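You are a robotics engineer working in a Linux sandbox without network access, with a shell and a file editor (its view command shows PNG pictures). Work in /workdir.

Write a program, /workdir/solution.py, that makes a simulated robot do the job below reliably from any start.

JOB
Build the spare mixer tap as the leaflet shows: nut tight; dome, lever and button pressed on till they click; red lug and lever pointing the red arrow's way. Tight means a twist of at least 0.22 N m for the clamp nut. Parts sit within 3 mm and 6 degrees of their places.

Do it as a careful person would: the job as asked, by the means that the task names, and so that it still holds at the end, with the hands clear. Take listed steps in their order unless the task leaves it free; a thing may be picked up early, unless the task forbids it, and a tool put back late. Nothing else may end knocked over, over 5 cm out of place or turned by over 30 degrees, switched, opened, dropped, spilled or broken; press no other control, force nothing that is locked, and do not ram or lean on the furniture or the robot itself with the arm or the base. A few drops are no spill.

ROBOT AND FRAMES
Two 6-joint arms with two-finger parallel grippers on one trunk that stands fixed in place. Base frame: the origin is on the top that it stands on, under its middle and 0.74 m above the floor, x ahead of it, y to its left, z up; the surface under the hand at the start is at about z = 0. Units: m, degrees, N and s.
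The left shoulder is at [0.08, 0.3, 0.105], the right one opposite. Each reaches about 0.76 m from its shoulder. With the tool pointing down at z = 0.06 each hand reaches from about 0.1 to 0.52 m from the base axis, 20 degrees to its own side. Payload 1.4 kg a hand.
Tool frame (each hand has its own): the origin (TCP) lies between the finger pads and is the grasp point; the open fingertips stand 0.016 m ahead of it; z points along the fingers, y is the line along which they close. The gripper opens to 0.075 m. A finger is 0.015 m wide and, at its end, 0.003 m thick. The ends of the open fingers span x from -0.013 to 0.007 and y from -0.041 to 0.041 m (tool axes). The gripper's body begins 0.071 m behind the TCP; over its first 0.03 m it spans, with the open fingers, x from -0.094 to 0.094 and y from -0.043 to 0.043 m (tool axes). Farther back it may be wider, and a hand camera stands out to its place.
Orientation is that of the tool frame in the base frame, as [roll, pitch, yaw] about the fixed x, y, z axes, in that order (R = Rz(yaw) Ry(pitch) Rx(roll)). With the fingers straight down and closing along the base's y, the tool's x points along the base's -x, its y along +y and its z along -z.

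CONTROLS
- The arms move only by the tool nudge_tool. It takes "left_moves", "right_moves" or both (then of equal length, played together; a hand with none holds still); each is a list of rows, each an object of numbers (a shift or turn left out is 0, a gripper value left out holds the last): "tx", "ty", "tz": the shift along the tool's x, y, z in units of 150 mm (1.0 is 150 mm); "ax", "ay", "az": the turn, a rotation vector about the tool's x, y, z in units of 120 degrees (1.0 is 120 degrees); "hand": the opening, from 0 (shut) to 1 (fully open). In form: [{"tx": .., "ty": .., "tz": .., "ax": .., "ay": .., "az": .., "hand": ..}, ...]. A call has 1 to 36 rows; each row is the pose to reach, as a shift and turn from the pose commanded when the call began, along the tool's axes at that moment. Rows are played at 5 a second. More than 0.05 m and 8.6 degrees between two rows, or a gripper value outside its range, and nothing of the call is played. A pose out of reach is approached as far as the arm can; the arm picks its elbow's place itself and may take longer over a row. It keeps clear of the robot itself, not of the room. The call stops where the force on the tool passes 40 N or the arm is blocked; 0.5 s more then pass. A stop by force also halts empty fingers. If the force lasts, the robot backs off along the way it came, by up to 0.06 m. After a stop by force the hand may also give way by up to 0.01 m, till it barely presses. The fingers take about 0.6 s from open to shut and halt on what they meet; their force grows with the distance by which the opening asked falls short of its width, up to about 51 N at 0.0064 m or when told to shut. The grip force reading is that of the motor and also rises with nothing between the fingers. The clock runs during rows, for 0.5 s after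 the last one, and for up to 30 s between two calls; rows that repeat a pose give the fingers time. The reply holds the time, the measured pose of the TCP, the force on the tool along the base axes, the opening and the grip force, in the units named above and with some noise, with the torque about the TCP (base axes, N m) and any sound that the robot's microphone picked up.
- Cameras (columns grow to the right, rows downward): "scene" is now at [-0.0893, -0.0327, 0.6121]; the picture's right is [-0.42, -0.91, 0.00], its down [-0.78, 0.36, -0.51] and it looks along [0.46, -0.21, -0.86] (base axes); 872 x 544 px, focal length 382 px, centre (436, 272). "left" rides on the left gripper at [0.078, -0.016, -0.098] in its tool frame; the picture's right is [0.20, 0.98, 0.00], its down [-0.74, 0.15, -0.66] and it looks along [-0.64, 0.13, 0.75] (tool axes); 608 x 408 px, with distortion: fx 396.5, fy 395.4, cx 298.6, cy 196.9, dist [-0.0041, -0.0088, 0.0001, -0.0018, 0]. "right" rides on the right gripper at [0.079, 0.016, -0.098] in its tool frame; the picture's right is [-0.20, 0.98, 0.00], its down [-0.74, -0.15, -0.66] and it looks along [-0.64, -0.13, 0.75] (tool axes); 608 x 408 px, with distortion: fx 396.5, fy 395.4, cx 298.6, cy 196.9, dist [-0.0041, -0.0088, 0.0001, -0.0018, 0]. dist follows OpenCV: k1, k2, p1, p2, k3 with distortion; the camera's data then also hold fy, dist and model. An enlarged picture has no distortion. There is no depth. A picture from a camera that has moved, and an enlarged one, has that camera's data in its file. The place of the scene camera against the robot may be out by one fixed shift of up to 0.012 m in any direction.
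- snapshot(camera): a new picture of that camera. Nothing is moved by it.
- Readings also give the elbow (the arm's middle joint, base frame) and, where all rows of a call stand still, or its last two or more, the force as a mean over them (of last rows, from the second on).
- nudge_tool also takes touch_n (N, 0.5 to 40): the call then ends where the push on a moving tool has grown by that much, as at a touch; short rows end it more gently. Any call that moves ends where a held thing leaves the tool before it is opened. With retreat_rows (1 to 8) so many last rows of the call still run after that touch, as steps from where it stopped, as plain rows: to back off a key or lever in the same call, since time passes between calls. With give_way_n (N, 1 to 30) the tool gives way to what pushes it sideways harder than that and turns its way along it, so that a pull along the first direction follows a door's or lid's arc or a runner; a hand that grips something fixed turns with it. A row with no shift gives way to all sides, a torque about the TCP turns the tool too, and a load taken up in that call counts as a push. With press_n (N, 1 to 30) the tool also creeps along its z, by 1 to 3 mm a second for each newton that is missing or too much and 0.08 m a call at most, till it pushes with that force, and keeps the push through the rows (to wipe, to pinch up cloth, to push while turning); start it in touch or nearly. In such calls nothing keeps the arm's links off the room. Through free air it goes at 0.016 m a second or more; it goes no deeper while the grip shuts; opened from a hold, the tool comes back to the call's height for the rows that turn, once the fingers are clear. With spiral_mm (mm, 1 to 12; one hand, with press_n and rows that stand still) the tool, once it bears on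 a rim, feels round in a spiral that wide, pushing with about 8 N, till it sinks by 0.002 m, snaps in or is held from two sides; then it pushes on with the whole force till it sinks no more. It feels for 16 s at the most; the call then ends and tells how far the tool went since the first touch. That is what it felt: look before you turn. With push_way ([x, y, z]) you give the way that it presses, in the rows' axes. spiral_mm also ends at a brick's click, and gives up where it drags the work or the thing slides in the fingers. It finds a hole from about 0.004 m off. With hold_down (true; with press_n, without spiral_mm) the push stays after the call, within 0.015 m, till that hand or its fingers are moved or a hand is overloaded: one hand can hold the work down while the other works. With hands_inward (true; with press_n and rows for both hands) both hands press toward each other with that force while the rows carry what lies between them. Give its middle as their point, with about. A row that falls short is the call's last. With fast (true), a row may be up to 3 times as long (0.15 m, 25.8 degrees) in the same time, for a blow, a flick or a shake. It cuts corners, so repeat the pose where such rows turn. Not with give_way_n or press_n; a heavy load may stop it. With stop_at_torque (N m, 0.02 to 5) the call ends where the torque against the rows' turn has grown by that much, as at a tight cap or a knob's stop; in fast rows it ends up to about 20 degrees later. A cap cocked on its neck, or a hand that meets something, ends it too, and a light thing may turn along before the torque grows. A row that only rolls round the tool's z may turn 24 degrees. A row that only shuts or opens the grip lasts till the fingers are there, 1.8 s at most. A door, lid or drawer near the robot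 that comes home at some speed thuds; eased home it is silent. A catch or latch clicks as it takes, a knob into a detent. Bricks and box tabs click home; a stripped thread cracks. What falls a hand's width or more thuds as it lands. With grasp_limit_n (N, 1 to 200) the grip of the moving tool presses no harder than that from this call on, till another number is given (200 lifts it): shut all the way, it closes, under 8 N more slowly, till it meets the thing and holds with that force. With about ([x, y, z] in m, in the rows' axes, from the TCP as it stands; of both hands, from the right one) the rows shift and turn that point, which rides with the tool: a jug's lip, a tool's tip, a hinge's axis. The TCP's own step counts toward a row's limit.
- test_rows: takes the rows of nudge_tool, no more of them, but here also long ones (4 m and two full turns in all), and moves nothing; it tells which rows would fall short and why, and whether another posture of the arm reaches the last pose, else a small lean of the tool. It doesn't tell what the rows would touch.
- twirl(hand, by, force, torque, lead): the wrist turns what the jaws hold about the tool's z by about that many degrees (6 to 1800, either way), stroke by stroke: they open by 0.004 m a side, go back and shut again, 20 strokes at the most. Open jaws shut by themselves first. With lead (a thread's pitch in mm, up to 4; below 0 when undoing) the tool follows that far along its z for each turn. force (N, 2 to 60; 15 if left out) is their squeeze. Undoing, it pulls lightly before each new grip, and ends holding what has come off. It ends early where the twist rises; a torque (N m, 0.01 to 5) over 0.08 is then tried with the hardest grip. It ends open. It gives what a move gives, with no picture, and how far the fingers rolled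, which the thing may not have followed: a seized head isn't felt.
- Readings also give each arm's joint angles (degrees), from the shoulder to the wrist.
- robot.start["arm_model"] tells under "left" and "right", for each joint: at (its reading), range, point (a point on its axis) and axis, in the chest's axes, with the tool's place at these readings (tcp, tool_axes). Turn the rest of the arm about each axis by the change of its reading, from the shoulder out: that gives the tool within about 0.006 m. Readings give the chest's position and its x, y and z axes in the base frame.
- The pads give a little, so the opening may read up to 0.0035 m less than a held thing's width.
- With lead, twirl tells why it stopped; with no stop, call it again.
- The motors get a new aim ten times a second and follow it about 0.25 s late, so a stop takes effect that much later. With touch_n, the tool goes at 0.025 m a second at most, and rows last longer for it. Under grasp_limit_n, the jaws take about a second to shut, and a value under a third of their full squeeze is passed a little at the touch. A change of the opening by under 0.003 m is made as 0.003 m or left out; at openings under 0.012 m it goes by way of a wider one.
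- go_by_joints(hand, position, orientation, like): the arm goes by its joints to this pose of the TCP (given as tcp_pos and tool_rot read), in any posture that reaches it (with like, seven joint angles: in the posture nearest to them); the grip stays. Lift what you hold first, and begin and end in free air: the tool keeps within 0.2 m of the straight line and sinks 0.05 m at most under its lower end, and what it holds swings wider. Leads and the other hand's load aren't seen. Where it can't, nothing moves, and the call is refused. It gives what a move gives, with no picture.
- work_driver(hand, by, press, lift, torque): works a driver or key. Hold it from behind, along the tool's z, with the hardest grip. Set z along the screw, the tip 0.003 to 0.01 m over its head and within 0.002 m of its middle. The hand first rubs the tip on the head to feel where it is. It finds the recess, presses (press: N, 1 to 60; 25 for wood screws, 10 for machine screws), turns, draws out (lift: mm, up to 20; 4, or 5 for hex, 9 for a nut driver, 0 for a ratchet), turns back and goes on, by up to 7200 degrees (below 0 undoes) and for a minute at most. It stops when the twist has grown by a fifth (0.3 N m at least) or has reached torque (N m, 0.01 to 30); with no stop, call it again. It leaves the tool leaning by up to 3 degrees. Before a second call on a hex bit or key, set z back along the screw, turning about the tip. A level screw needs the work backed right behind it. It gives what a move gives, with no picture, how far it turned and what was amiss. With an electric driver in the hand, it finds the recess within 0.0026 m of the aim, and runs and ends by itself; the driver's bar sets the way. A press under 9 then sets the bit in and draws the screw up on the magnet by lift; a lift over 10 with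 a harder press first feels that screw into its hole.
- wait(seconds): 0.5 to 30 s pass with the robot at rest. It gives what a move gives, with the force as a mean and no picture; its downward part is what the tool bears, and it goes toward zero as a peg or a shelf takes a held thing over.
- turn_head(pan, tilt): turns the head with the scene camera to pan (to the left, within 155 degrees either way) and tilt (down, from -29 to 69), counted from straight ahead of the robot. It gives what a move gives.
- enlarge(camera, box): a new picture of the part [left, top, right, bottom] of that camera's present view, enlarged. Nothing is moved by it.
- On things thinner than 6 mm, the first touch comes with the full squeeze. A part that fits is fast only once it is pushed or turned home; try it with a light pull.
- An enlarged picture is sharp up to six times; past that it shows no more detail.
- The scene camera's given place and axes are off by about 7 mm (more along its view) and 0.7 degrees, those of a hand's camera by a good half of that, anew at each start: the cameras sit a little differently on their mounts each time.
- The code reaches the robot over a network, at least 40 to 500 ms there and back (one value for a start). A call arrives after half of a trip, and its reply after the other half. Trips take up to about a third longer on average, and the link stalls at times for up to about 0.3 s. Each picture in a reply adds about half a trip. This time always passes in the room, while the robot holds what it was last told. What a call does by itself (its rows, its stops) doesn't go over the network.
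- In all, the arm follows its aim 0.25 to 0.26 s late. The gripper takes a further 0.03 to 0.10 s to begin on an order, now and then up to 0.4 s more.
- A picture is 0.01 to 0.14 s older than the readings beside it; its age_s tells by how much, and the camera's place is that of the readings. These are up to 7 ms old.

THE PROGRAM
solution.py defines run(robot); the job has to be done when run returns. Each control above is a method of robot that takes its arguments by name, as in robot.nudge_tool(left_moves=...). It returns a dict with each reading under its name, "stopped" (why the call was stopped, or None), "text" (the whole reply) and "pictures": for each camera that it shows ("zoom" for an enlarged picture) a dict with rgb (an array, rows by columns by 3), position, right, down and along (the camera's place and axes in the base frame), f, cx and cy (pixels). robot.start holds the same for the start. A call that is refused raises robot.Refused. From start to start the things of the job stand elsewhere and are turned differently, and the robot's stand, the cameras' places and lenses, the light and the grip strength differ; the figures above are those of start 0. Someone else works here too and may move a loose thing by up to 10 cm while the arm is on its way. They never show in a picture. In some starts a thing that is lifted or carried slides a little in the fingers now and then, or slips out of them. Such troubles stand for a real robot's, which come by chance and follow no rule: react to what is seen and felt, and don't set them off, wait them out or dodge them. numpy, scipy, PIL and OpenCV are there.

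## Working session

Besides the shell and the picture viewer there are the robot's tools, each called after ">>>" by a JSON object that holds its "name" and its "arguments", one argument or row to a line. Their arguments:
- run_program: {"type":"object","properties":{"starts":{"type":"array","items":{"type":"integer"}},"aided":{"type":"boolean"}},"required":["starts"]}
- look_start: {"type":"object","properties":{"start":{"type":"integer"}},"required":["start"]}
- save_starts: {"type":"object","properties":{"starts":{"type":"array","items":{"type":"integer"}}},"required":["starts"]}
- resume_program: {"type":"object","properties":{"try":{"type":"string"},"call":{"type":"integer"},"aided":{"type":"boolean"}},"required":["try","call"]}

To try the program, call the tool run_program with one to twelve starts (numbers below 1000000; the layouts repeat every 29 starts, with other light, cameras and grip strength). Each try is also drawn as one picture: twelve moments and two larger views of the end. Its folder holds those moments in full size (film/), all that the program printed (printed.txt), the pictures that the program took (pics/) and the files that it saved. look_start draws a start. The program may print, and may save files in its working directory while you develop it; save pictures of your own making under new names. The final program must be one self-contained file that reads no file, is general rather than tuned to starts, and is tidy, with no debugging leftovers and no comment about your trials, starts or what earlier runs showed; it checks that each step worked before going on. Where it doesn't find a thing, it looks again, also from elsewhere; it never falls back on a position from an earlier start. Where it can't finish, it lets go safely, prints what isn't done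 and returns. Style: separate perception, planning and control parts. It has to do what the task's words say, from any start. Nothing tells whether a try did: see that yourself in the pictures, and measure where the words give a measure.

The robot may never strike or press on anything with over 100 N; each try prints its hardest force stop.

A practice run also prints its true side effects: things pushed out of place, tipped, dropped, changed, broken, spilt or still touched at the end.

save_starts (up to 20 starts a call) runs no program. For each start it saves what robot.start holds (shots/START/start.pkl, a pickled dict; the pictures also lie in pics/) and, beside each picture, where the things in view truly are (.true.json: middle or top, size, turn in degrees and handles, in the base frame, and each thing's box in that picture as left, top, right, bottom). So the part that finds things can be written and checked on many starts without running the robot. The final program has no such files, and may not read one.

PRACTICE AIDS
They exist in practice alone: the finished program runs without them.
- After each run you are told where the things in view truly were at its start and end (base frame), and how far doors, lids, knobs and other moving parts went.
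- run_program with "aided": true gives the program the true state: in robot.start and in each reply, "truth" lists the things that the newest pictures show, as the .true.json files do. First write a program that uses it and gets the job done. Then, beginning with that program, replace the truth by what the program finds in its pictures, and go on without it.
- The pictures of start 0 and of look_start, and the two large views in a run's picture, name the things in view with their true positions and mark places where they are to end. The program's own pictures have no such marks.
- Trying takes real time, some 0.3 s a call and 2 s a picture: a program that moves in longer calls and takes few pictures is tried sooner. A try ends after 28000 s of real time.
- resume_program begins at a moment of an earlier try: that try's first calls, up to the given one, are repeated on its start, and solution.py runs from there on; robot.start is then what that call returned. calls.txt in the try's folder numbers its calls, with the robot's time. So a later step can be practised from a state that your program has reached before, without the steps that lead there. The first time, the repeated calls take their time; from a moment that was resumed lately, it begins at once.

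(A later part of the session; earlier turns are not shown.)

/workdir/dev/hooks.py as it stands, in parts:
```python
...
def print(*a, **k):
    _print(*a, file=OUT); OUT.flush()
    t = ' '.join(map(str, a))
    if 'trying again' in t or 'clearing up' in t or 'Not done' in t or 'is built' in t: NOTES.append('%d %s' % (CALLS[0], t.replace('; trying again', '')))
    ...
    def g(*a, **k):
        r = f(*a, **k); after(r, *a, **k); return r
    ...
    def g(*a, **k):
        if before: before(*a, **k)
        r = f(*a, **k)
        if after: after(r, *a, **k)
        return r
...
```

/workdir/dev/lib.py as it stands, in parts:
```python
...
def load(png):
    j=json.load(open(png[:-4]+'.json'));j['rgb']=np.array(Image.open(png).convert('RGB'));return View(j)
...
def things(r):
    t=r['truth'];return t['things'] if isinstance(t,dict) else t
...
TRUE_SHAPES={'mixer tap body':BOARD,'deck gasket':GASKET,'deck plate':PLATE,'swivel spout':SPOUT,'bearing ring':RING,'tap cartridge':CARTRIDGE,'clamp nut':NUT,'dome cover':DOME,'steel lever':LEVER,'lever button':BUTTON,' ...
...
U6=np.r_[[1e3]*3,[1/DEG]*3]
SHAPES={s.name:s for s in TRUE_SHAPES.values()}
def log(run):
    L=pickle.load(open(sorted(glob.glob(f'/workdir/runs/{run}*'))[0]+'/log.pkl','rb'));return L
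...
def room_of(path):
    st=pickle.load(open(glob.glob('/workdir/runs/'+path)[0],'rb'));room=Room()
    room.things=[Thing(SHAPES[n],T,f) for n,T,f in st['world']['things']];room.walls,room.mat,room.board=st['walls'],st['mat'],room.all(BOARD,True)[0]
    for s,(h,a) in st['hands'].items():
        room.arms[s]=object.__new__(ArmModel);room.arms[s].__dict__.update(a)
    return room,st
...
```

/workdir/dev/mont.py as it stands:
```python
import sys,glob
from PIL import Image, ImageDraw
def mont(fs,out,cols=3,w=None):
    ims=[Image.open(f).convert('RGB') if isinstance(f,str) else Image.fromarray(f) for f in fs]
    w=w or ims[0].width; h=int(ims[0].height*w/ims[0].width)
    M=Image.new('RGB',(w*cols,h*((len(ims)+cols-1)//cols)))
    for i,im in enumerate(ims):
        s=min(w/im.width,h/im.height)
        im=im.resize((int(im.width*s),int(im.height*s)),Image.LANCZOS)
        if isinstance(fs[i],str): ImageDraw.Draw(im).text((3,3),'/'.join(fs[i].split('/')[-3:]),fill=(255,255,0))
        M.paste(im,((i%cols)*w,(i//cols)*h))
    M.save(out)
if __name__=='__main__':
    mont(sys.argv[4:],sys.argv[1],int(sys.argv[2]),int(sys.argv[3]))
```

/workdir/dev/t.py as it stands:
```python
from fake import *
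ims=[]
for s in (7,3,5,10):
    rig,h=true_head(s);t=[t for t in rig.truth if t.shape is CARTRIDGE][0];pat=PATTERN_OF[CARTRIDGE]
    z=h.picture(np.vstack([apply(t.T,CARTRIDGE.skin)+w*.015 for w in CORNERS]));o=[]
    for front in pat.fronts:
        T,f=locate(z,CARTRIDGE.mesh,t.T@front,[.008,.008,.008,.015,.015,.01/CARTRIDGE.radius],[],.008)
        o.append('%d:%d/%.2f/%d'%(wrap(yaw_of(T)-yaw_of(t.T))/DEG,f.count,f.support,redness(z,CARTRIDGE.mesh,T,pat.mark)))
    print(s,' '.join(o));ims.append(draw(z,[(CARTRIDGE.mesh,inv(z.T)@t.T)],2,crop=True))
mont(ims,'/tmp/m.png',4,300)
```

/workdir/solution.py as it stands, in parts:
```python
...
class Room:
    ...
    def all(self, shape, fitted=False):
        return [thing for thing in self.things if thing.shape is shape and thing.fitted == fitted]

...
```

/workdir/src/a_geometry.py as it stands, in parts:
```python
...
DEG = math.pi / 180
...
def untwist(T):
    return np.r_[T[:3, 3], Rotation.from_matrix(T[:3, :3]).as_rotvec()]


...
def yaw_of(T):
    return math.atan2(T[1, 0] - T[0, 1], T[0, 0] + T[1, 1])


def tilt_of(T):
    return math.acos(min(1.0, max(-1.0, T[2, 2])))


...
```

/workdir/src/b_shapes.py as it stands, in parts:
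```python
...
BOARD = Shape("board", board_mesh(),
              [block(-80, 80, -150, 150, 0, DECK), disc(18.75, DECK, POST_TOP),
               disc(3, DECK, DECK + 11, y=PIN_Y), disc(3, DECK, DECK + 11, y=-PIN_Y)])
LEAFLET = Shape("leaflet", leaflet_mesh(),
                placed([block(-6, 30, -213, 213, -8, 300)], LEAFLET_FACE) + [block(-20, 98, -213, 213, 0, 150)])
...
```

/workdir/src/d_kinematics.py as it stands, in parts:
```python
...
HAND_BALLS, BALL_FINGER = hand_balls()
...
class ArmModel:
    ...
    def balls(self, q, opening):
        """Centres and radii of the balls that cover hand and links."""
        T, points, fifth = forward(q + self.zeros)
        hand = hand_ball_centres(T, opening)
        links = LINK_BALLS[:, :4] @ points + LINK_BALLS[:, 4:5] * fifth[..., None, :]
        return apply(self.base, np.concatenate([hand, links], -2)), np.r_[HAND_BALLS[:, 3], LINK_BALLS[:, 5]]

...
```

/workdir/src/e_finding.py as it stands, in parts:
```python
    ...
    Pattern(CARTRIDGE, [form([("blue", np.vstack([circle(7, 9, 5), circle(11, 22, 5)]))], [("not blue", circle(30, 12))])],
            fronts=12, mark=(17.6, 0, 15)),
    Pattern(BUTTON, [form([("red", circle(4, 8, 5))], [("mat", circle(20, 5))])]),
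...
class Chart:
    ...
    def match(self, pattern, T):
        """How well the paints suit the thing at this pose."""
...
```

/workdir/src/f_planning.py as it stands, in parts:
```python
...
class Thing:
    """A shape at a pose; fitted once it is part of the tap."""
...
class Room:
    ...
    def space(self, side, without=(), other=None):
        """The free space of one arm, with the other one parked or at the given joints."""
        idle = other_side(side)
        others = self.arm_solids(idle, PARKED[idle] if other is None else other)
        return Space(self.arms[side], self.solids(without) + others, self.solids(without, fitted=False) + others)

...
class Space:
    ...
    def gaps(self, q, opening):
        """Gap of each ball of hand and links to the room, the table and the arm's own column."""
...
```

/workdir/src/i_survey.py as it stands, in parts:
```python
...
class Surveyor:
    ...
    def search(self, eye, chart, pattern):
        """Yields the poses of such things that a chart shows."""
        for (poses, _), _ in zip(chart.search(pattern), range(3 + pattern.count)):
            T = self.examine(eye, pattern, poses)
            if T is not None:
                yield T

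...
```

View /tmp/m.png

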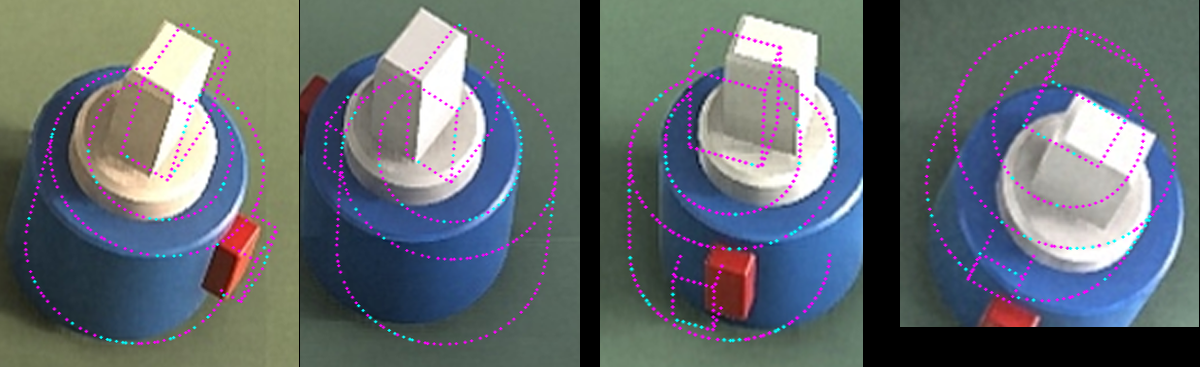

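```bash
cd /workdir/dev; sed -i 's/fronts=12, mark=(17.6, 0, 15)/fronts=12, mark=(15.8, 0, 21.1)/' ../src/e_finding.py; python t.py; cd /workdir; grep -n "" runs/017_start3/out.txt | sed -n '/spout/,$p' | cut -c1-210 | sed -n '1,75p'
```

```text
7 0:288/0.86/1 26:216/0.65/-1 66:207/0.66/0 108:212/0.70/0 110:205/0.68/0 148:201/0.63/-1 178:266/0.80/-1 -148:205/0.61/-1 -112:212/0.63/-1 -81:210/0.61/-1 -63:213/0.62/-1 -34:198/0.61/-1
3 0:289/0.89/1 0:289/0.89/1 68:219/0.67/-1 83:222/0.67/-1 125:235/0.69/-1 150:216/0.65/-1 179:267/0.81/-1 -179:263/0.79/-1 -111:225/0.70/-1 -111:227/0.71/-1 -67:241/0.79/0 0:289/0.89/1
5 0:303/0.89/1 29:239/0.70/-1 58:228/0.69/-1 70:219/0.67/-1 112:221/0.67/-1 150:226/0.72/0 178:280/0.92/0 -152:232/0.76/0 -120:226/0.72/-1 -93:215/0.65/-1 -67:222/0.66/-1 -19:233/0.69/-1
10 -1:280/0.81/1 21:201/0.59/-1 62:205/0.60/-1 95:213/0.63/-1 112:212/0.64/-1 178:261/0.79/-1 178:259/0.78/-1 -150:206/0.63/-1 -115:214/0.63/-1 -87:205/0.60/-1 -67:212/0.62/-1 -20:216/0.63/-1
138:== [195 275s] spout [ 521.19 -346.02   10.04] right 1.7 11 None
139:   [196 280s] travel miss [-1.7  -0.92  0.07 -0.1   0.12  0.07] F [-0.4 -1.   0.1] M [-0.02 -0.03 -0.05] op 41.9 0.0
140:[197 280s] locate 0.88 61 [-2.46 -1.79  0.56 -0.01  0.73  0.44]
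141:   [199 283s] settled miss [ 0.43  0.16 -1.14  0.21  0.05  0.1 ] F [-0.2 -0.2  0.5] M [0.02 0.   0.  ] op 41.9 0.0
142:   [202 286s] settled miss [ 2.49 -0.08  1.74  0.03 -0.57  0.03] F [ 0.6 -0.8  3.1] M [-0.02  0.06 -0.02] op 41.9 0.0
143:   [203 287s] fingers miss [ 0.82 -0.15  0.68 -0.05 -0.19  0.14] F [-0.3  0.2  2.9] M [ 0.03  0.12 -0.01] op 25.0 50.4
144:   [205 294s] travel miss [ 0.03  0.7   3.64  0.44  0.14 -0.05] F [ 0.3 -1.6 -4.4] M [0.03 0.01 0.  ] op 25.0 51.1
145:[206 294s] held 0.63 171 [ 2.09  0.75 -0.85  1.91  1.99  0.21]
146:[206 294s] tap [-0.2  -0.14  0.55  0.01 -0.    0.04] True
147:   [209 298s] settled miss [ 1.19  0.08 -0.23  0.12 -0.12 -0.16] F [ 0.8  0.5 -2.8] M [0.03 0.01 0.02] op 25.0 51.2
148:[210 298s] held 0.70 185 [-2.36  0.43  0.28  1.42  0.14  0.44]
149:[210 298s] tap [-0.06 -0.06  0.26 -0.01 -0.    0.04] True
150:   [212 302s] settled miss [ 0.52  0.21 -1.75 -0.3   0.34  0.32] F [-0.8 -1.2 -3.4] M [ 0.   -0.02  0.02] op 25.0 50.9
151:[213 302s] held 0.85 223 [-0.86  0.41 -0.72  0.93 -0.24 -0.36]
152:[213 302s] tap [-0.02 -0.05  0.2  -0.01 -0.01  0.03] True
153:   [214 304s] lower to 119.2 lag -1.3 miss [-0.78  5.12 -0.28  0.92 -0.15  0.6 ] F [ 0.5  0.3 -3.3] M [0.03 0.02 0.01] op 24.6 51.2
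154:   [215 305s] lower to 104.2 lag 2.4 miss [-1.54  4.95  3.94  1.25 -0.1   0.77] F [-1.   1.2 -2.4] M [ 0.06  0.01 -0.02] op 24.6 51.1
155:   [216 307s] lower to 70.2 lag 16.7 miss [-2.2   4.09 19.37  2.42 -0.5   0.94] F [-0.3  2.1  0.2] M [-0.2   0.34  0.12] op 24.6 51.0
156:   [217 309s] bear [2.5] at 70.2 lag 16.7 miss [-1.96  4.35  2.36  1.73  0.08  0.85] F [-0.3  0.6 -2.9] M [ 0.03 -0.03  0.04] op 24.6 50.7
157:   [220 317s] feel True off [-1.27  7.25 20.62  0.98  0.61  1.05] miss [-5.57  4.88 -0.25  0.98  0.61  1.05] F [-0.8 -0.8 -4.1] M [0.03 0.02 0.01] op 24.6 50.9
158:   [221 318s] bear [2.5] at 70.2 lag 14.1 miss [-1.8   0.17  1.08  0.57  0.87  0.35] F [ 1.  -1.4 -1. ] M [0.01 0.08 0.08] op 24.6 51.1
159:   [226 335s] feel False off [-0.14 -0.49 19.65 -0.01  1.18  0.18] miss [-5.03 -0.65  0.65 -0.01  1.18  0.18] F [-1.7 -2.  -2.5] M [-0.04  0.09 -0.13] op 24.6 51.0
160:   [227 337s] push 6 miss [-2.18  0.36  0.22  0.4   1.11  0.32] F [ 1.7 -0.1  1.5] M [-0.11  0.17  0.14] op 24.6 51.4
161:   [227 337s] bear [5.5] at 70.2 lag 12.3 miss [-2.18  0.36  0.22  0.4   1.11  0.32] F [ 1.7 -0.1  1.5] M [-0.11  0.17  0.14] op 24.6 51.4
162:   [228 339s] push 6 miss [-3.13  0.74  0.89  0.4   1.11  0.22] F [-1.  -4.8  0.8] M [-0.03  0.16  0.21] op 24.6 51.0
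163:   [229 342s] push 6 miss [-3.37  0.82  1.09  0.44  1.23  0.09] F [-0.1 -1.1  0.5] M [0.02 0.18 0.05] op 24.6 51.1
164:   [230 345s] push 6 miss [-3.83  0.1   1.12  0.57  1.23 -0.07] F [ 0.7 -0.8  1.1] M [-0.09  0.09  0.01] op 24.6 51.1
165:   [231 349s] push 6 miss [-2.64  0.27  0.69  0.33  1.59 -0.37] F [-2.  -4.5 -0.6] M [ 0.15  0.01 -0.06] op 24.6 51.1
166:   [232 354s] push 6 miss [-4.71  0.36  0.61  0.57  1.57 -0.09] F [-0.4 -1.9  0.8] M [0.1  0.16 0.01] op 24.3 50.4
167:   [232 354s] feel False off [-0.74  1.06 16.66  0.57  1.57 -0.09] miss [-4.71  0.36  0.61  0.57  1.57 -0.09] F [-0.4 -1.9  0.8] M [0.1  0.16 0.01] op 24.3 50.4
168:   [233 357s] lower to 134.2 lag 0.8 miss [-0.96  1.28  1.29  0.21  0.18 -0.2 ] F [-0.4 -0.4 -3.1] M [-0.01 -0.05 -0.02] op 24.3 51.2
169:the spout did not slide on; trying again
170:   [237 366s] travel miss [-2.04 -0.98  2.17 -0.02 -0.31 -0.19] F [ 0.4 -0.3 -2.4] M [ 0.    0.02 -0.05] op 24.3 51.3
171:   [245 379s] travel miss [-2.67 -0.86  4.12  0.45  0.14  0.2 ] F [-0.8 -0.8 -3.4] M [-0.03  0.06  0.01] op 24.3 50.7
172:[246 379s] held 0.84 230 [ 2.59  0.3  -2.73  1.78  2.52 -0.15]
173:[246 379s] tap [-0.28 -0.16  0.57  0.02  0.    0.04] True
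174:   [249 384s] settled miss [ 0.62 -0.22 -1.85 -0.23 -0.15  0.22] F [-0.5 -1.4 -5.2] M [0.03 0.04 0.01] op 24.3 51.0
175:[250 384s] held 0.90 236 [-1.04  1.    1.89  1.41  0.19 -0.42]
176:[250 384s] tap [-0.02 -0.05  0.22 -0.01  0.    0.04] True
177:   [253 387s] settled miss [ 0.18  0.54 -0.82 -0.3   0.18  0.01] F [-0.4 -1.3 -3.5] M [ 0.04  0.04 -0.01] op 24.3 50.9
178:[254 387s] held 0.91 238 [-0.48  0.55 -0.15 -0.1  -0.13  0.04]
179:[254 387s] tap [-0.01 -0.04  0.2  -0.01  0.    0.04] True
180:   [255 389s] lower to 119.2 lag -2.0 miss [-0.4   0.38 -2.19 -0.52  0.55 -0.17] F [ 0.3  1.1 -2.1] M [-0.02  0.07 -0.03] op 24.3 50.8
181:   [256 391s] lower to 104.2 lag 7.5 miss [-1.04  0.7   8.87  1.08 -0.14  0.08] F [-0.4  0.2 -0.6] M [-0.15  0.01 -0.08] op 24.3 51.5
182:   [257 392s] bear [2.5] at 104.2 lag 1.4 miss [-1.64  1.14 -5.85 -0.36  0.84  0.28] F [-0.1 -0.3 -4.2] M [ 0.07 -0.02  0.03] op 24.3 50.9
183:   [258 394s] lower to 70.2 lag -1.9 miss [-1.68  0.58 -1.15  0.21  0.54  0.33] F [ 0.4  1.1 -3.8] M [0.   0.04 0.05] op 24.3 50.1
184:   [259 396s] lower to 64.2 lag 0.9 miss [-1.77  1.03  1.66  0.29  0.43  0.29] F [ 1.2  1.6 -1.8] M [-0.13 -0.04 -0.13] op 24.3 51.1
185:   [260 397s] bear [2.5] at 64.2 lag -0.0 miss [-2.47  0.33 -0.1   0.25  0.49  0.36] F [ 0.2  1.  -0.6] M [-0.09 -0.04  0.01] op 24.3 50.9
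186:[261 397s] held 0.89 154 [-1.67 -0.11 -2.66 -0.05  1.13  0.1 ]
187:[261 397s] tap [-0.18 -0.09  0.51  0.05  0.04 -0.01] True
188:   BIAS spout felt [-2.66  1.01 -0.04  0.25  0.49  0.36] seen [-3.05 -1.7   4.41] ray [ 0.26  0.43 -0.87]
189:   [263 400s] fingers miss [ 0.31  0.09 -0.81 -0.08 -0.06  0.1 ] F [0.3 0.6 0.1] M [-0.02  0.02  0.03] op 40.3 0.0
190:   [265 406s] travel miss [-2.11 -0.6  -0.12 -0.16 -0.16 -0.31] F [-0.3  0.5 -0.3] M [-0.02 -0.01  0.  ] op 40.3 0.0
191:[266 406s] ontap spout 0.82 228 [  0.08   0.22  64.42   0.79   0.89 -59.73]
192:   truth swivel spout [0.263, 0.205, 0.125] -143.0 2 [0.058, 0.191]
193:== spout yaw 0.0
194:[267 406s] ontap spout 0.83 231 [  0.08   0.24  64.5    0.76   0.98 -59.83]
195:   truth swivel spout [0.263, 0.205, 0.125] -143.0 2 [0.058, 0.191]
196:== swivel [267 406s] -59.82935111097859 to 0.0
197:   [268 413s] travel miss [ 0.28 -1.38  0.23 -0.32 -0.08 -0.06] F [ 0.4 -1.7 -1. ] M [ 0.01 -0.03 -0.04] op 40.3 0.1
198:   [269 415s] settled miss [ 0.74  0.3   1.26  0.38 -0.13 -0.08] F [-0.2  0.2  0. ] M [0.04 0.02 0.01] op 40.3 0.1
199:   [272 418s] settled miss [-1.72  0.7  -1.68 -0.12  0.06  0.41] F [ 1.   2.5 -0.8] M [-0.02 -0.02  0.05] op 40.3 0.0
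200:   [273 420s] fingers miss [-0.12 -0.09 -2.07 -0.62 -0.11  0.34] F [-0.2  0.1  1.1] M [-0.08 -0.04 -0.01] op 25.3 13.1
201:   [275 426s] settled miss [ 0.27  0.39 -1.41  0.01 -0.41  0.2 ] F [-0.1 -0.2  0.5] M [ 0.02 -0.18  0.11] op 25.0 10.5
202:   [277 427s] fingers miss [ 0.01 -0.48 -0.69 -0.13 -0.21  0.13] F [-1.4  0.5 -0.5] M [ 0.   -0.02 -0.03] op 41.9 0.1
203:   [279 434s] travel miss [-0.58  2.12  1.17 -0.19 -0.25 -0.11] F [-0.2  1.1 -0.5] M [ 0.04 -0.01  0.01] op 41.9 0.1
204:[280 434s] ontap spout 0.90 222 [ 0.05 -0.15 64.78 -0.27  1.48 -2.25]
205:   truth swivel spout [0.229, 0.128, 0.125] -85.0 2 [0.059, 0.191]
206:== [280 434s] bearing ring [571. -80.   0.] right 0.6 463 None
207:   [281 439s] travel miss [ 0.74  0.37  3.82 -0.   -0.39 -0.35] F [-0.6  0.4  0.3] M [-0.01  0.03 -0.01] op 64.0 0.1
208:[282 439s] locate 0.94 376 [-2.77 -3.85  4.02 -0.32 -0.26  0.  ]
209:   [283 441s] settled miss [-0.43  0.74  1.27 -0.   -0.03 -0.01] F [-1.2 -0.3 -0.2] M [0.   0.01 0.01] op 64.0 0.0
210:   [286 444s] settled miss [ 0.08  0.48  1.08  0.08 -0.   -0.06] F [-1.1 -0.1  1.4] M [-0.04  0.12 -0.04] op 64.0 0.0
211:   [287 445s] fingers miss [-0.    0.58  0.56  0.18  0.24  0.04] F [-0.7 -0.4  1.3] M [-0.06  0.18 -0.04] op 47.7 14.1
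212:   [289 451s] travel miss [ 4.18 -2.29  4.37  0.5  -0.69 -0.44] F [2.7 2.3 2.5] M [-0.03  0.    0.03] op 47.7 13.2
```

```bash
cd /workdir/dev; cat > mksp.py <<'E'
from lib import *
out=[]
for d in sorted(glob.glob('/workdir/runs/017_*')):
    st=int(d.split('start')[1]);L=pickle.load(open(d+'/log.pkl','rb'))
    for e in L:
        if 'pic' in e and e['name']=='enlarge' and 'world' in e and e['world']['loads']:
            (side,(i,held)),=e['world']['loads'].items();name=e['world']['things'][i][0]
            tr=[t for t in things(e['r']) if t['name'] in TRUE_SHAPES and TRUE_SHAPES[t['name']].name==name]
            e=dict(e,st=st,held=held,hside=side,part=name,tr=tr,r=None);out.append(e)
pickle.dump(out,open('/tmp/heldpics.pkl','wb'));print(len(out))
for e in out:
    if e['part']=='spout' and e['side']=='scene':
        T=e['tools'][e['hside']][0]@e['held'];t=e['tr'][0] if e['tr'] else None
        print(e['st'],e['n'],e['hside'],'z %.0f'%(T[2,3]*1e3),'tilt %.1f'%(tilt_of(T)/DEG),t and (t['centre'],t['yaw'],t['tilt'],t['foot_top_z'],t['size']),(untwist(e['held'])*U6).round(0))
E
python mksp.py | head -60
```

```text
396
11 207 right z 146 tilt 0.3 ([0.27, 0.004, 0.207], 89.0, 1, [0.142, 0.273], [0.049, 0.22, 0.126]) [ 120.    0.   32.   37. -136.  -71.]
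11 211 right z 134 tilt 0.2 ([0.27, 0.004, 0.195], 86.0, 0, [0.132, 0.258], [0.049, 0.22, 0.126]) [ 121.   -2.   30.   35. -136.  -72.]
11 215 right z 135 tilt 0.0 ([0.272, 0.004, 0.196], 86.0, 0, [0.133, 0.258], [0.049, 0.22, 0.126]) [ 121.   -2.   30.   34. -136.  -72.]
11 221 right z 65 tilt 0.3 ([0.271, 0.005, 0.127], 87.0, 0, [0.064, 0.19], [0.049, 0.22, 0.126]) [ 122.   -2.   30.   34. -136.  -72.]
2 171 left z 146 tilt 0.2 ([0.36, 0.275, 0.206], -164.0, 3, [0.141, 0.27], [0.049, 0.22, 0.126]) [ -89.    0.   90. -141.   39.    7.]
2 175 left z 134 tilt 0.2 ([0.36, 0.278, 0.193], -163.0, 0, [0.13, 0.257], [0.049, 0.22, 0.126]) [ -95.   -2.   86. -139.   38.    5.]
2 177 left z 134 tilt 0.1 ([0.36, 0.277, 0.194], -163.0, 0, [0.13, 0.257], [0.049, 0.22, 0.126]) [ -94.   -2.   86. -139.   38.    4.]
2 191 left z 66 tilt 0.3 ([0.358, 0.276, 0.127], -164.0, 2, [0.061, 0.193], [0.049, 0.22, 0.126]) [ -94.   -2.   86. -138.   38.    4.]
3 206 right z 149 tilt 0.5 ([0.264, 0.201, 0.21], -145.0, 2, [0.145, 0.276], [0.049, 0.22, 0.126]) [ 124.   -0.    0.  -13. -136.   37.]
3 210 right z 134 tilt 0.2 ([0.263, 0.204, 0.195], -143.0, 2, [0.131, 0.259], [0.049, 0.22, 0.126]) [ 126.    1.   -5.  -11. -135.   35.]
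3 213 right z 133 tilt 0.5 ([0.264, 0.203, 0.193], -141.0, 0, [0.13, 0.256], [0.049, 0.22, 0.126]) [ 123.    3.   -5.  -10. -135.   33.]
3 246 right z 149 tilt 0.5 ([0.264, 0.2, 0.21], -145.0, 3, [0.143, 0.277], [0.049, 0.22, 0.126]) [ 123.    3.   -5.  -10. -135.   32.]
3 250 right z 133 tilt 0.3 ([0.264, 0.205, 0.192], -143.0, 1, [0.129, 0.256], [0.049, 0.22, 0.126]) [ 124.    4.  -13.   -9. -133.   30.]
3 254 right z 134 tilt 0.4 ([0.265, 0.204, 0.194], -142.0, 1, [0.13, 0.257], [0.049, 0.22, 0.126]) [ 123.    4.  -12.   -9. -133.   28.]
3 261 right z 64 tilt 0.5 ([0.264, 0.204, 0.126], -143.0, 1, [0.062, 0.191], [0.049, 0.22, 0.126]) [ 123.    5.  -11.   -9. -133.   28.]
5 172 right z 151 tilt 0.8 ([0.395, 0.225, 0.212], 99.0, 3, [0.145, 0.279], [0.049, 0.22, 0.126]) [ 124.    0.   -0.   26. -124.  -72.]
5 175 right z 135 tilt 0.3 ([0.395, 0.229, 0.194], 100.0, 0, [0.131, 0.257], [0.049, 0.22, 0.126]) [ 125.   -2.   -4.   26. -123.  -75.]
5 178 right z 133 tilt 0.2 ([0.397, 0.226, 0.193], 100.0, 1, [0.129, 0.257], [0.049, 0.22, 0.126]) [ 127.   -1.   -2.   26. -122.  -75.]
5 199 right z 66 tilt 0.1 ([0.394, 0.226, 0.127], 100.0, 2, [0.064, 0.191], [0.049, 0.22, 0.126]) [ 127.   -1.   -3.   26. -123.  -75.]
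6 182 right z 147 tilt 0.3 ([0.365, -0.095, 0.212], 146.0, 3, [0.147, 0.277], [0.049, 0.22, 0.126]) [  98.    0.  -26.    4. -124.  -18.]
6 186 right z 133 tilt 0.4 ([0.367, -0.087, 0.194], 148.0, 1, [0.13, 0.258], [0.049, 0.22, 0.126]) [  99.    2.  -34.    5. -124.  -20.]
6 189 right z 135 tilt 0.2 ([0.368, -0.087, 0.196], 148.0, 1, [0.133, 0.259], [0.049, 0.22, 0.126]) [ 100.    0.  -34.    4. -124.  -22.]
6 192 right z 134 tilt 0.4 ([0.367, -0.089, 0.197], 148.0, 1, [0.131, 0.262], [0.049, 0.22, 0.126]) [  99.    2.  -33.    5. -123.  -21.]
6 198 right z 65 tilt 0.3 ([0.366, -0.089, 0.127], 148.0, 0, [0.064, 0.19], [0.049, 0.22, 0.126]) [ 100.    1.  -33.    4. -123.  -22.]
7 190 right z 147 tilt 0.5 ([0.254, 0.194, 0.209], -141.0, 2, [0.145, 0.273], [0.049, 0.22, 0.126]) [ 125.   -0.    0.  -14. -136.   37.]
7 194 right z 135 tilt 0.3 ([0.254, 0.196, 0.195], -139.0, 1, [0.131, 0.259], [0.049, 0.22, 0.126]) [ 124.    1.   -3.  -12. -135.   35.]
7 198 right z 135 tilt 0.1 ([0.255, 0.193, 0.197], -139.0, 1, [0.133, 0.262], [0.049, 0.22, 0.126]) [ 124.    2.   -1.  -12. -135.   34.]
7 200 right z 135 tilt 0.3 ([0.257, 0.194, 0.195], -139.0, 0, [0.132, 0.259], [0.049, 0.22, 0.126]) [ 122.    2.   -2.  -13. -136.   33.]
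7 257 right z 148 tilt 0.4 ([0.257, 0.185, 0.221], -153.0, 28, [0.114, 0.328], [0.049, 0.22, 0.126]) [ 122.    2.   -3.  -13. -136.   33.]
7 286 left z 147 tilt 0.1 ([0.324, 0.043, 0.209], 12.0, 3, [0.143, 0.275], [0.049, 0.22, 0.126]) [ 124.   -0.   -0.   -7. -139.   18.]
7 288 left z 135 tilt 0.1 ([0.323, 0.044, 0.201], 11.0, 1, [0.137, 0.264], [0.049, 0.22, 0.126]) [ 126.    1.   -2.   -7. -137.   22.]
7 290 left z 134 tilt 0.1 ([0.324, 0.046, 0.198], 10.0, 1, [0.133, 0.263], [0.049, 0.22, 0.126]) [ 124.   -1.   -3.   -8. -136.   23.]
7 296 left z 65 tilt 0.1 ([0.324, 0.046, 0.129], 10.0, 1, [0.064, 0.193], [0.049, 0.22, 0.126]) [ 124.   -2.   -3.   -8. -136.   23.]
8 195 right z 150 tilt 0.3 ([0.269, 0.089, 0.206], 172.0, 10, [0.126, 0.287], [0.049, 0.22, 0.126]) [ 125.    0.    1.    7. -139.  -18.]
8 197 right z 146 tilt 0.2 ([0.325, 0.07, 0.207], 137.0, 4, [0.141, 0.273], [0.049, 0.22, 0.126]) [ 125.   -1.   26.   10. -149.  -21.]
8 200 right z 133 tilt 0.3 ([0.324, 0.067, 0.194], 139.0, 1, [0.129, 0.259], [0.049, 0.22, 0.126]) [ 125.    1.   24.   12. -146.  -26.]
8 206 right z 65 tilt 0.7 ([0.324, 0.067, 0.127], 140.0, 0, [0.064, 0.19], [0.049, 0.22, 0.126]) [ 125.    2.   24.   13. -146.  -27.]
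9 450 right z 146 tilt 0.4 ([0.326, -0.05, 0.215], 172.0, 4, [0.145, 0.285], [0.049, 0.22, 0.126]) [ 122.    0.   -2.    7. -139.  -18.]
9 452 right z 133 tilt 0.2 ([0.324, -0.05, 0.195], 173.0, 1, [0.13, 0.259], [0.049, 0.22, 0.126]) [ 118.   -0.   -3.    7. -142.  -18.]
9 458 right z 65 tilt 0.4 ([0.322, -0.05, 0.127], 173.0, 1, [0.064, 0.19], [0.049, 0.22, 0.126]) [ 118.   -0.   -2.    7. -142.  -19.]
```

```bash
cd /workdir; for s in 2 5 7 6 9; do echo "-- $s"; sed -n '/^== .* spout \[/,/ontap spout/p' runs/017_start$s/out.txt | grep -E "lower|bear|feel" | sed 's/ op .*//; s/miss//; s/  */ /g' | cut -c1-170 | head -12; done
```

```text
-- 2
 [178 275s] lower to 119.2 lag 10.2 [ 3.55 -0.07 8.69 -0.34 -2.01 0. ] F [-0.4 0.6 -0.6] M [-0.13 0.05 -0.02]
 [179 277s] bear [2.5] at 119.2 lag 8.9 [ 1.32 -0.12 -0.78 0.32 -0.04 -0.1 ] F [ 0.6 -0.3 -2. ] M [-0.17 -0.06 -0.01]
 [181 283s] feel True off [-4.28 2.58 50.86 1.02 2.13 -0.27] [ -3.31 1.25 -10.48 1.02 2.13 -0.27] F [ 1.1 -1.2 -4. ] M [ 0. -0.01 0.13]
 [182 285s] lower to 104.2 lag 0.7 [ 1.52 -0.53 0.47 -0.11 -0.21 -0.22] F [ 0.8 -0.8 -2.7] M [ 0.01 0.02 -0.01]
 [183 287s] lower to 70.2 lag 10.5 [ 2.16 -0.01 9.43 -0.28 -1.3 -0.29] F [-1.3 0. 2.7] M [ 0.08 0.48 -0.09]
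 [184 289s] bear [2.5] at 70.2 lag 8.4 [ 3.01 -0.84 -2.23 -0.06 -0.01 -0.39] F [ 1.7 -1.2 -3.4] M [-0.04 -0.13 0.12]
 [185 290s] bear [2.5] at 70.2 lag 7.4 [ 2.72 -0.72 -0.9 0.04 -0.05 -0.3 ] F [ 1.4 -0.7 -2.4] M [-0.09 -0.06 0.13]
 [186 292s] feel True off [ 1.75 -0.36 10.78 0.09 0.14 -0.37] [ 1.31 -0.33 -2.42 0.09 0.14 -0.37] F [ 1.8 -2. -2.1] M [-0.06 -0.1 0.23]
 [187 294s] bear [2.5] at 70.2 lag 1.5 [ 1.29 -0.24 -2.84 0.23 0.2 -0.36] F [ 0.1 -0.5 -1.1] M [-0.11 -0.05 0.13]
 [188 296s] lower to 64.2 lag 4.5 [ 1.43 -0.92 4.55 0.18 -0.61 -0.49] F [-3.9 0.6 -1. ] M [ 0.15 0.29 -0.33]
 [189 297s] bear [2.5] at 64.2 lag 2.3 [ 0.9 -0.69 -1.7 0.3 0.07 -0.38] F [ 1.7 -0.6 -2. ] M [-0.08 -0.08 0.05]
 [190 299s] bear [2.5] at 64.2 lag 1.9 [ 1.21 -0.9 0. 0.27 -0.02 -0.5 ] F [-0.7 1.1 -0.3] M [-0.11 -0.08 0.05]
-- 5
 [179 239s] lower to 118.9 lag 10.4 [-0.53 1.26 11.59 1.46 -0.46 0.17] F [ 3.3 3.5 -1.1] M [-0.03 0.17 -0.02]
 [180 241s] bear [2.5] at 118.9 lag 8.2 [ 0.12 -1.53 -2.95 -0.52 0.37 -0.24] F [-1.1 -1.3 -2.7] M [ 0.07 0.11 -0.08]
 [181 242s] bear [2.5] at 118.9 lag 8.0 [-1.99 0.18 -0.83 -0.43 0.29 0.02] F [ 3.1 3.8 -1.3] M [-0.04 0.1 -0.01]
 [182 244s] feel True off [-0.61 -0.91 60.91 -0.6 0.36 -0.1 ] [-1.33 -0.24 -2.92 -0.6 0.36 -0.1 ] F [-2.7 -3.4 -3.8] M [ 0.01 0.12 -0.09]
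 [183 245s] bear [2.5] at 118.9 lag -0.7 [ 0.29 0.29 -7.92 -1.04 0.6 -0.41] F [-0.4 0.4 -3.1] M [ 0.09 0.01 -0.09]
 [184 247s] lower to 103.9 lag 1.2 [-0.63 0.74 0.31 0.11 0.57 -0.06] F [ 0.2 0.6 -3.8] M [ 0. 0.04 -0.05]
 [185 249s] lower to 69.9 lag 7.9 [-1.06 1.57 8.04 1.06 0.1 0.31] F [-0.7 1.9 -2.9] M [ 0.01 0.06 -0.05]
 [186 250s] bear [2.5] at 69.9 lag 7.7 [-1.15 1.56 -0.06 0.34 -0. 0.57] F [-1.2 -1.7 -3.7] M [0.33 0.07 0.08]
 [189 259s] feel True off [-1.27 -1.09 10.88 -0.29 0.31 0.84] [-4.88 0.73 -3.44 -0.29 0.31 0.84] F [-3. -3.2 -3.6] M [0.6 0. 0.07]
 [190 260s] bear [2.5] at 69.9 lag 2.3 [-0.93 1.61 -2.5 0.01 -0.05 0.92] F [ 1.8 1.9 -2.3] M [ 0.09 0.19 -0.03]
 [191 262s] lower to 63.9 lag 2.9 [-1.7 1.66 3.01 0.5 0.02 0.49] F [ 0. 0.3 -2.7] M [0.01 0.05 0.02]
 [192 263s] bear [2.5] at 63.9 lag 2.5 [-0.89 0.45 -0.06 0.35 -0.1 0.37] F [ 2.1 2. -0.9] M [ 0.04 0.15 -0.04]
-- 7
 [201 308s] lower to 119.0 lag 6.8 [ 1.01 4.3 8.08 1.45 -0.5 0.3 ] F [ 1.2 0.1 -0.5] M [-0.15 -0.03 0.01]
 [202 310s] bear [2.5] at 119.0 lag 5.9 [-0.15 1.59 -0.35 0.35 0.02 0.08] F [-0.6 0.2 -2.9] M [-0.06 -0.11 0.02]
 [205 319s] feel True off [ 0.09 2.84 58.85 0.44 0.39 0.28] [-3.5 1.95 -1.11 0.44 0.39 0.28] F [-1.6 -1. -2. ] M [-0.06 -0.09 -0.05]
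 [206 321s] lower to 104.0 lag 12.1 [-2.82 5.6 14.23 2.35 -0.77 0.57] F [ 0.3 1.4 -1.6] M [-0.08 -0.04 0.02]
 [207 322s] bear [2.5] at 104.0 lag 11.8 [-2.17 3.43 0.8 0.75 0.17 0.55] F [-1.1 0.1 -2. ] M [-0.06 -0.07 0. ]
 [212 340s] feel False off [-1.55 2.34 50.23 0.29 1.05 0.8 ] [-7.42 1.12 -0.1 0.29 1.05 0.8 ] F [-1.3 -1.2 -3.7] M [-0.04 -0.05 -0.06]
 [213 342s] bear [5.5] at 104.0 lag -0.4 [-5.71 0.86 -9.53 -0.79 2.07 0.61] F [ 0.8 1.3 -0.3] M [-0.19 -0.18 0.08]
 [214 344s] lower to 70.0 lag 14.9 [-2.64 9.44 18.63 3.76 -0.85 0.71] F [-0.2 1.5 -1.2] M [-0.07 -0.04 0.02]
 [215 346s] bear [2.5] at 70.0 lag 15.3 [-3.4 8.99 3.06 2.18 -0.12 1.09] F [-0.3 0.8 -2. ] M [ 0.04 -0.08 -0.07]
 [220 364s] feel False off [-2.59 12.88 21.01 1.88 0.72 2.01] [-10.38 8.19 2.74 1.88 0.72 2.01] F [-2.2 0.1 -0.7] M [-0.09 -0.06 -0.14]
 [221 366s] bear [5.5] at 70.0 lag 12.9 [-5.38 9.63 0.91 2.07 0.48 1.55] F [0.5 2. 0.7] M [-0.14 -0.15 0.14]
 [222 367s] bear [5.5] at 70.0 lag 11.3 [-4.87 10.6 1.66 2.24 0.43 1.51] F [0.8 2.7 0.8] M [-0.19 -0.16 0.11]
-- 6
 [193 251s] lower to 119.5 lag 1.8 [ 0.2 -0.22 2.45 0.23 -0.46 0.01] F [-0.4 -0.5 -3.2] M [-0.01 0.01 0.03]
 [194 253s] lower to 104.5 lag 0.5 [-0.61 -0.6 0.55 0.13 0.19 -0.03] F [ 0.1 -0.1 -2.6] M [-0.06 0.07 0.03]
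 [195 255s] lower to 70.5 lag 0.6 [-0.36 -0.66 0.9 0.25 0.01 -0.11] F [ 0.2 0.1 -2.8] M [ 0. 0.04 -0.02]
 [196 256s] lower to 64.5 lag 2.0 [-0.54 -0.17 2.31 0.26 0. -0.11] F [ 0.9 0.5 -3.3] M [-0.02 0.08 -0.03]
 [197 258s] bear [2.5] at 64.5 lag 0.6 [-0.53 -0.17 -1.45 0.11 0.3 -0.05] F [-0.6 0.3 -2.5] M [-0.05 0.04 -0.01]
-- 9
 [453 790s] lower to 119.0 lag 0.1 [ 0.33 0.69 -0.16 -0.08 0.55 0.05] F [ 0.8 0.1 -3. ] M [0.02 0.03 0.01]
 [454 791s] lower to 104.0 lag 0.8 [-0.46 0.51 0.6 -0.08 0.54 -0.05] F [ 0.9 -0.2 -2.9] M [-0.02 0.03 0.02]
 [455 793s] lower to 70.0 lag 1.5 [-1.2 1.11 1.45 0.01 0.45 0.08] F [ 1.5 0.3 -2.3] M [ 0.06 0.05 -0.01]
 [456 794s] lower to 64.0 lag 1.6 [-0.86 0.54 1.65 0.1 0.36 0.02] F [ 1.8 1.2 -2.3] M [-0.09 0.07 0. ]
 [457 796s] bear [2.5] at 64.0 lag 1.5 [-0.76 0.54 -0. 0.1 0.36 0.02] F [ 0.6 1. -2.4] M [-0.07 0.05 -0.01]
```

```bash
cd /workdir; for s in 0 2 3 4 5 6 7 8 9 11; do echo "-- $s: $(grep -E "^== .*\] [a-z]|feel (True|False)|trying again|is built" runs/017_start$s/out.txt | sed -E 's/^== \[[0-9]+ [0-9]+s\] ([a-z ]+) \[.*/|\1/; s/.*feel True.*/+/; s/.*feel False.*/-/; s/the (.*); trying again/(\1)/' | sed -E 's/bearing |clamp |deck //; s/did not slide on/NS/; s/\((lever|spout|ring|gasket|cartridge|nut|dome|button|plate) NS\)/NS/' | tr -d '\n' | cut -c1-600)"; done; grep -h BIAS runs/017_start*/out.txt | grep -v None | sed 's/  */ /g' | sort -k2,3 | awk '{print}' | grep -E "lever|cartridge" | cut -c1-150
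```

```text
-- 0: |gasket|plate+|ring|ring--NS|spout(spout slipped out of the fingers)|spout(spout is not where it was)|spout(spout is not where it was)|spout(spout is not where it was)|spout(spout is not where it was)|spout(spout is not where it was)|spout(spout is not where it was)|spout(spout is not where it was)(spout could not be fitted)
-- 2: |gasket|plate+|ring|ring|spout++|ring|cartridge|cartridge|nut|dome|lever(left arm was stopped: out of reach)|lever(left arm was stopped: out of reach)|lever(left arm was stopped: out of reach)|lever(left arm was stopped: out of reach)|lever|lever|button(button cannot be fitted as it is held)|buttonThe tap is built.
-- 3: |gasket--NS|plate|ring|ring-|spout+--NS|ring(ring and the tap do not show together)(ring could not be lined up)(ring and the tap do not show together)(ring and the tap do not show together)(ring and the tap do not show together)(ring and the tap do not show together)(ring cannot be fitted as it is held)(ring cannot be fitted as it is held)(ring could not be fitted)
-- 4: |gasket--NS--NS|gasket+--NS-|plate|ring|ring|spout(spout is not where it was)|spout(spout is not where it was)|spout(spout is not where it was)|spout(spout is not where it was)|spout(spout is not where it was)|spout(spout is not where it was)|spout(spout is not where it was)|spout(spout is not where it was)(spout could not be fitted)
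-- 5: |gasket-|plate+|ring|ring|spout++-|ring-|cartridge+|nut|dome|lever(lever is not where it was)|lever|lever+|button(button cannot be fitted as it is held)|button(button cannot be fitted as it is held)|buttonThe tap is built.
-- 6: |gasket+|plate|ring|ring+|spout|ring(right arm was stopped: out of reach)|ring(right arm was stopped: out of reach)|ring(right arm was stopped: out of reach)|ring(right arm was stopped: out of reach)|ring(right arm was stopped: out of reach)|ring(right arm was stopped: out of reach)|ring-|cartridge|nut|dome|lever|lever--NS--NS|lever+|buttonThe tap is built.
-- 7: |gasket+-|plate+|ring|ring+|spout+--++--NS(spout cannot be fitted as it is held)|spout|ring|cartridge(cartridge is not where it was)|cartridge+|nut|dome|lever--NS-|buttonThe tap is built.
-- 8: |gasket|gasket|plate|ring|ring|spout|ring(left arm was stopped: out of reach)|ring(right arm was stopped: out of reach)|ring(right arm was stopped: out of reach)|ring(right arm was stopped: out of reach)|ring(right arm was stopped: out of reach)|ring(right arm was stopped: out of reach)|ring(right arm was stopped: out of reach)|ring|cartridge|cartridge|nut|dome|lever|button+(spout does not point the right way)The tap is built.
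-- 9: |gasket--NS+--NS|gasket+--NS--NS|gasket--NS--NS|gasket-|plate+|ring|ring|spout|ring|cartridge+|nut|dome|lever|lever|buttonThe tap is built.
-- 11: |gasket--NS|plate+|ring|ring|spout|ring|cartridge|cartridge(cartridge is not where it was)|cartridge(fingers did not close on the part)|cartridge|nut(nut has not gone down)|dome|lever|lever--NS--NS|lever--NS--NS|lever--NS--NS|lever--NS--NS(lever could not be fitted)
 BIAS cartridge felt [ 0.78 -1.93 -0.56 0.04 0.11 -0.07] seen [ 0.93 -1.42 -1.68] ray [ 0.07 -0.73 -0.68]
 BIAS cartridge felt [ 0.79 1.64 -0.2 0.33 -0.33 -0.06] seen [-0.66 0.04 0.97] ray [ 0.13 0.68 -0.72]
 BIAS cartridge felt [ 0.8 0.82 -0.58 0.09 -0.01 0.08] seen [ 0.56 0.29 -0.52] ray [ 0.08 0.64 -0.76]
 BIAS cartridge felt [ 1.4 -0.35 -0.4 0.04 -0.2 0.17] seen [-0.23 -0.4 -0.17] ray [ 0.65 -0.14 -0.75]
 BIAS cartridge felt [ 1.76 -0.64 -1.58 0.11 -0.4 -0.22] seen [ 0.91 -0.25 -1.22] ray [ 0.61 0.05 -0.79]
 BIAS cartridge felt [ 1.88 0.41 -1.02 0. 0.19 -0.35] seen [ 0.98 0.48 -1.03] ray [ 0.65 0.12 -0.75]
 BIAS cartridge felt [ 1.92 -0.27 -1.35 -0.16 -0.49 0.13] seen [ 0.25 0.01 -0.94] ray [ 0.67 -0.11 -0.73]
 BIAS lever felt [ 0.6 0.63 0.82 0.16 -0.09 -0.07] seen [-0.05 0.62 1.48] ray [ 0.54 0.58 -0.61]
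 BIAS lever felt [ 0.83 -1.1 0.39 -0.34 -0.17 0.05] seen [ 1.17 -1.16 0.88] ray [ 0.76 -0.22 -0.62]
 BIAS lever felt [ 1.48 0.08 1.45 -0.03 -0.32 0.07] seen [ 2. -0.2 2. ] ray [ 0.83 0.03 -0.56]
 BIAS lever felt [ 2.8 0.8 0.17 -0.05 0.04 0.2 ] seen [2.53 0.26 0.63] ray [ 0.78 0.15 -0.61]
 BIAS lever felt [ 3.24 2.74 0.01 0.21 -0.5 -0.14] seen [4.92 3.86 0.09] ray [ 0.74 0.48 -0.47]
 BIAS lever felt [2.53 0.37 0.3 0. 0.07 0.14] seen [1.48 0.67 1.15] ray [ 0.78 0.14 -0.61]
```

```bash
cd /workdir; cat > /tmp/st.py <<'E'
import re,glob,collections
D=collections.defaultdict(list)
for s in range(12):
    part=None;prev=None
    for l in open(f'/workdir/runs/017_start{s}/out.txt'):
        m=re.match(r'== \[\d+ \d+s\] ([a-z ]+) \[',l)
        if m:part=m.group(1)
        m=re.search(r'(lower to|bear \[.*\] at) ([\d.]+) lag ([-\d.]+)',l)
        if m:prev=float(m.group(2)),float(m.group(3))
        m=re.search(r'feel (True|False)',l)
        if m:D[part].append('%d:%.0f%s'%(s,prev[0]+prev[1],'+' if m.group(1)=='True' else '-'))
for k,v in D.items():print(k,' '.join(v))
E
python /tmp/st.py; grep -E "plate" -A32 runs/017_start5/out.txt | grep -E "lower|bear|feel|BIAS" | head -9 | sed 's/ op .*//; s/miss//; s/  */ /g' | cut -c1-170;  sed -n '/^== .* spout \[/,$p' runs/017_start3/out.txt | sed -n '/^== .* bearing ring/,$p' | sed 's/ op .*//; s/miss//; s/  */ /g' | cut -c1-150 | sed -n 7,24p
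```

```text
deck plate 0:106+ 2:105+ 5:106+ 7:104+ 9:106+ 11:105+
bearing ring 0:60- 0:60- 3:60- 5:108- 6:105+ 6:108- 7:105+
spout 2:128+ 2:78+ 3:87+ 3:84- 3:82- 5:127+ 5:78+ 5:66- 7:125+ 7:116- 7:85- 7:78+ 7:75+ 7:75- 7:74-
gasket 3:45- 3:45- 4:44- 4:44- 4:44- 4:44- 4:105+ 4:44- 4:44- 4:44- 5:44- 6:103+ 7:105+ 7:44- 9:44- 9:44- 9:105+ 9:44- 9:44- 9:104+ 9:45- 9:44- 9:44- 9:43- 9:44- 9:44- 9:44- 9:43- 9:43- 11:44- 11:43-
cartridge 5:126+ 7:126+ 9:126+
lever 5:155+ 6:155- 6:155- 6:155- 6:155- 6:156+ 7:156- 7:155- 7:156- 11:155- 11:155- 11:155- 11:155- 11:156- 11:155- 11:156- 11:155- 11:156- 11:155- 11:155- 11:155- 11:156- 11:155- 11:156- 11:155-
button 8:167+
 [127 155s] lower to 119.5 lag -1.2 [-0.73 -1.06 -1.15 0.2 0.29 -0.32] F [ 0.8 0.5 -1.7] M [0. 0.04 0. ]
 [128 156s] lower to 100.5 lag 4.9 [-0.64 -1.27 4.9 0.1 -0.15 -0.29] F [1. 0.7 3.1] M [ 0.01 -0.1 0.02]
 [129 158s] bear [2.5] at 100.5 lag 5.0 [-1.03 -0.64 0.11 0.1 -0.15 -0.19] F [-0.8 -0.4 -0.1] M [ 0.02 -0.02 0. ]
 [131 162s] feel True off [-0.35 1.9 54.22 0.79 0.83 -0.24] [-2.59 1.65 -5.69 0.79 0.83 -0.24] F [-1.1 -0.9 -2.7] M [ 0.05 -0.01 -0.03]
 [132 165s] lower to 56.5 lag -0.9 [ 0.1 -0.18 -0.86 0.13 0.09 -0.22] F [ 0.6 -1.2 -1.6] M [0.05 0.05 0. ]
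 [133 166s] lower to 45.5 lag 0.0 [ 0.18 -0.63 0.06 0.12 -0.17 -0.19] F [ 0.1 -0.3 -0.9] M [-0.09 0.01 0.02]
 [134 168s] bear [2.5] at 45.5 lag -0.2 [ 0.19 -0.31 -0.22 0.12 -0.08 -0.13] F [ 0.5 -0.2 1.6] M [0.07 0.05 0. ]
 BIAS deck plate felt [-0.15 1.63 -0.18 0.12 -0.08 -0.13] seen [-0.38 0.61 -0.01] ray [ 0.15 -0.88 -0.46]
== [140 176s] bearing ring [449. 236. 0.] left 1.2 387 None
 [289 451s] travel [ 4.18 -2.29 4.37 0.5 -0.69 -0.44] F [2.7 2.3 2.5] M [-0.03 0. 0.03]
[290 451s] held 0.79 306 [-1.26 0.08 1.83 -0.8 11.09 1.35]
[290 451s] tap [-1.28 0.92 1.64 -0.04 0.07 -0.03] True
 [293 456s] settled [ 1.31 2.61 2.76 0.61 -0.6 -0.18] F [ 2. -1.2 2.7] M [-0.03 0. -0.02]
[294 456s] held 0.85 265 [-0.88 -0.02 0.61 -0.63 15.37 1.49]
[294 456s] tap [-1.57 1.02 0.34 -0.08 0.12 0.06] True
 [297 461s] settled [ 3.76 5.78 11.5 2.54 -1.67 -0.13] F [0.8 0.7 3.3] M [-0.03 0.02 -0.05]
[298 461s] held 0.24 84 [-0.11 -0.1 0.03 0.41 -4.01 -1.26]
[298 461s] tap [-1.42 1.03 0.24 -0.01 -0.03 0.01] False
[299 461s] held 0.32 107 [15.22 -0.35 -2.18 -0.19 25.38 0.94]
[299 461s] tap [-1.49 0.95 0.31 -0.01 -0.03 0. ] False
the bearing ring and the tap do not show together; trying again
 [303 471s] travel [ 0.79 0.83 -1.82 -0.09 0.57 0.06] F [ 0. -0.2 0.1] M [-0.04 -0.06 -0.02]
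 [311 485s] travel [ 4.79 0.01 7.01 0.88 -1.08 -0.43] F [ 0. -0.7 2.1] M [-0.04 0.05 0.01]
[312 485s] held 0.83 235 [-0.47 -0.14 1.24 0.01 4.59 0.15]
[312 485s] tap [-0.82 -0.66 1.07 -0.01 -0.02 0.02] False
[313 485s] held 0.72 226 [ 6.37 -0.02 3.88 0.05 2.34 -0.15]
[313 485s] tap [-0.96 -0.38 0.77 -0. -0. 0. ] True
```

```bash
cd /workdir/dev; python mont.py /tmp/m.png 3 560 ../runs/017_start3/fit_290_held.jpg ../runs/017_start3/fit_298_held.jpg ../runs/017_start3/fit_280_ontap.jpg; cat > t.py <<'E'
from lib import *
room,st=room_of('017_start3/state_28*');L=log('017_start3');e=[e for e in L if e['n']==290][0]
W=e['world'];room.things=[Thing(SHAPES[a],T,f) for a,T,f in W['things']];room.board=room.all(BOARD,True)[0]
(side,(i,held)),=W['loads'].items();sp=room.space(side,[room.things[i]]);g=sp.gaps(e['q'],e['opening']);o=np.argsort(g)[:6]
c,r=sp.arm.balls(e['q'],e['opening'])
print(o,g[o]*1e3,len(HAND_BALLS),c[o],e['q']/DEG,e['C'][:3,3]);print([(t.shape.name,t.T[:3,3].round(3),round(yaw_of(t.T)/DEG)) for t in room.things if t.fitted or t.shape is LEAFLET])
E
python t.py
```

```text
Traceback (most recent call last):
  File "/workdir/dev/t.py", line 2, in <module>
    room,st=room_of('017_start3/state_28*');L=log('017_start3');e=[e for e in L if e['n']==290][0]
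            ~~~~~~~^^^^^^^^^^^^^^^^^^^^^^^^
  File "/workdir/dev/lib.py", line 136, in room_of
    st=pickle.load(open(glob.glob('/workdir/runs/'+path)[0],'rb'));room=Room()
                        ~~~~~~~~~~~~~~~~~~~~~~~~~~~~~~~~^^^
IndexError: list index out of range
```

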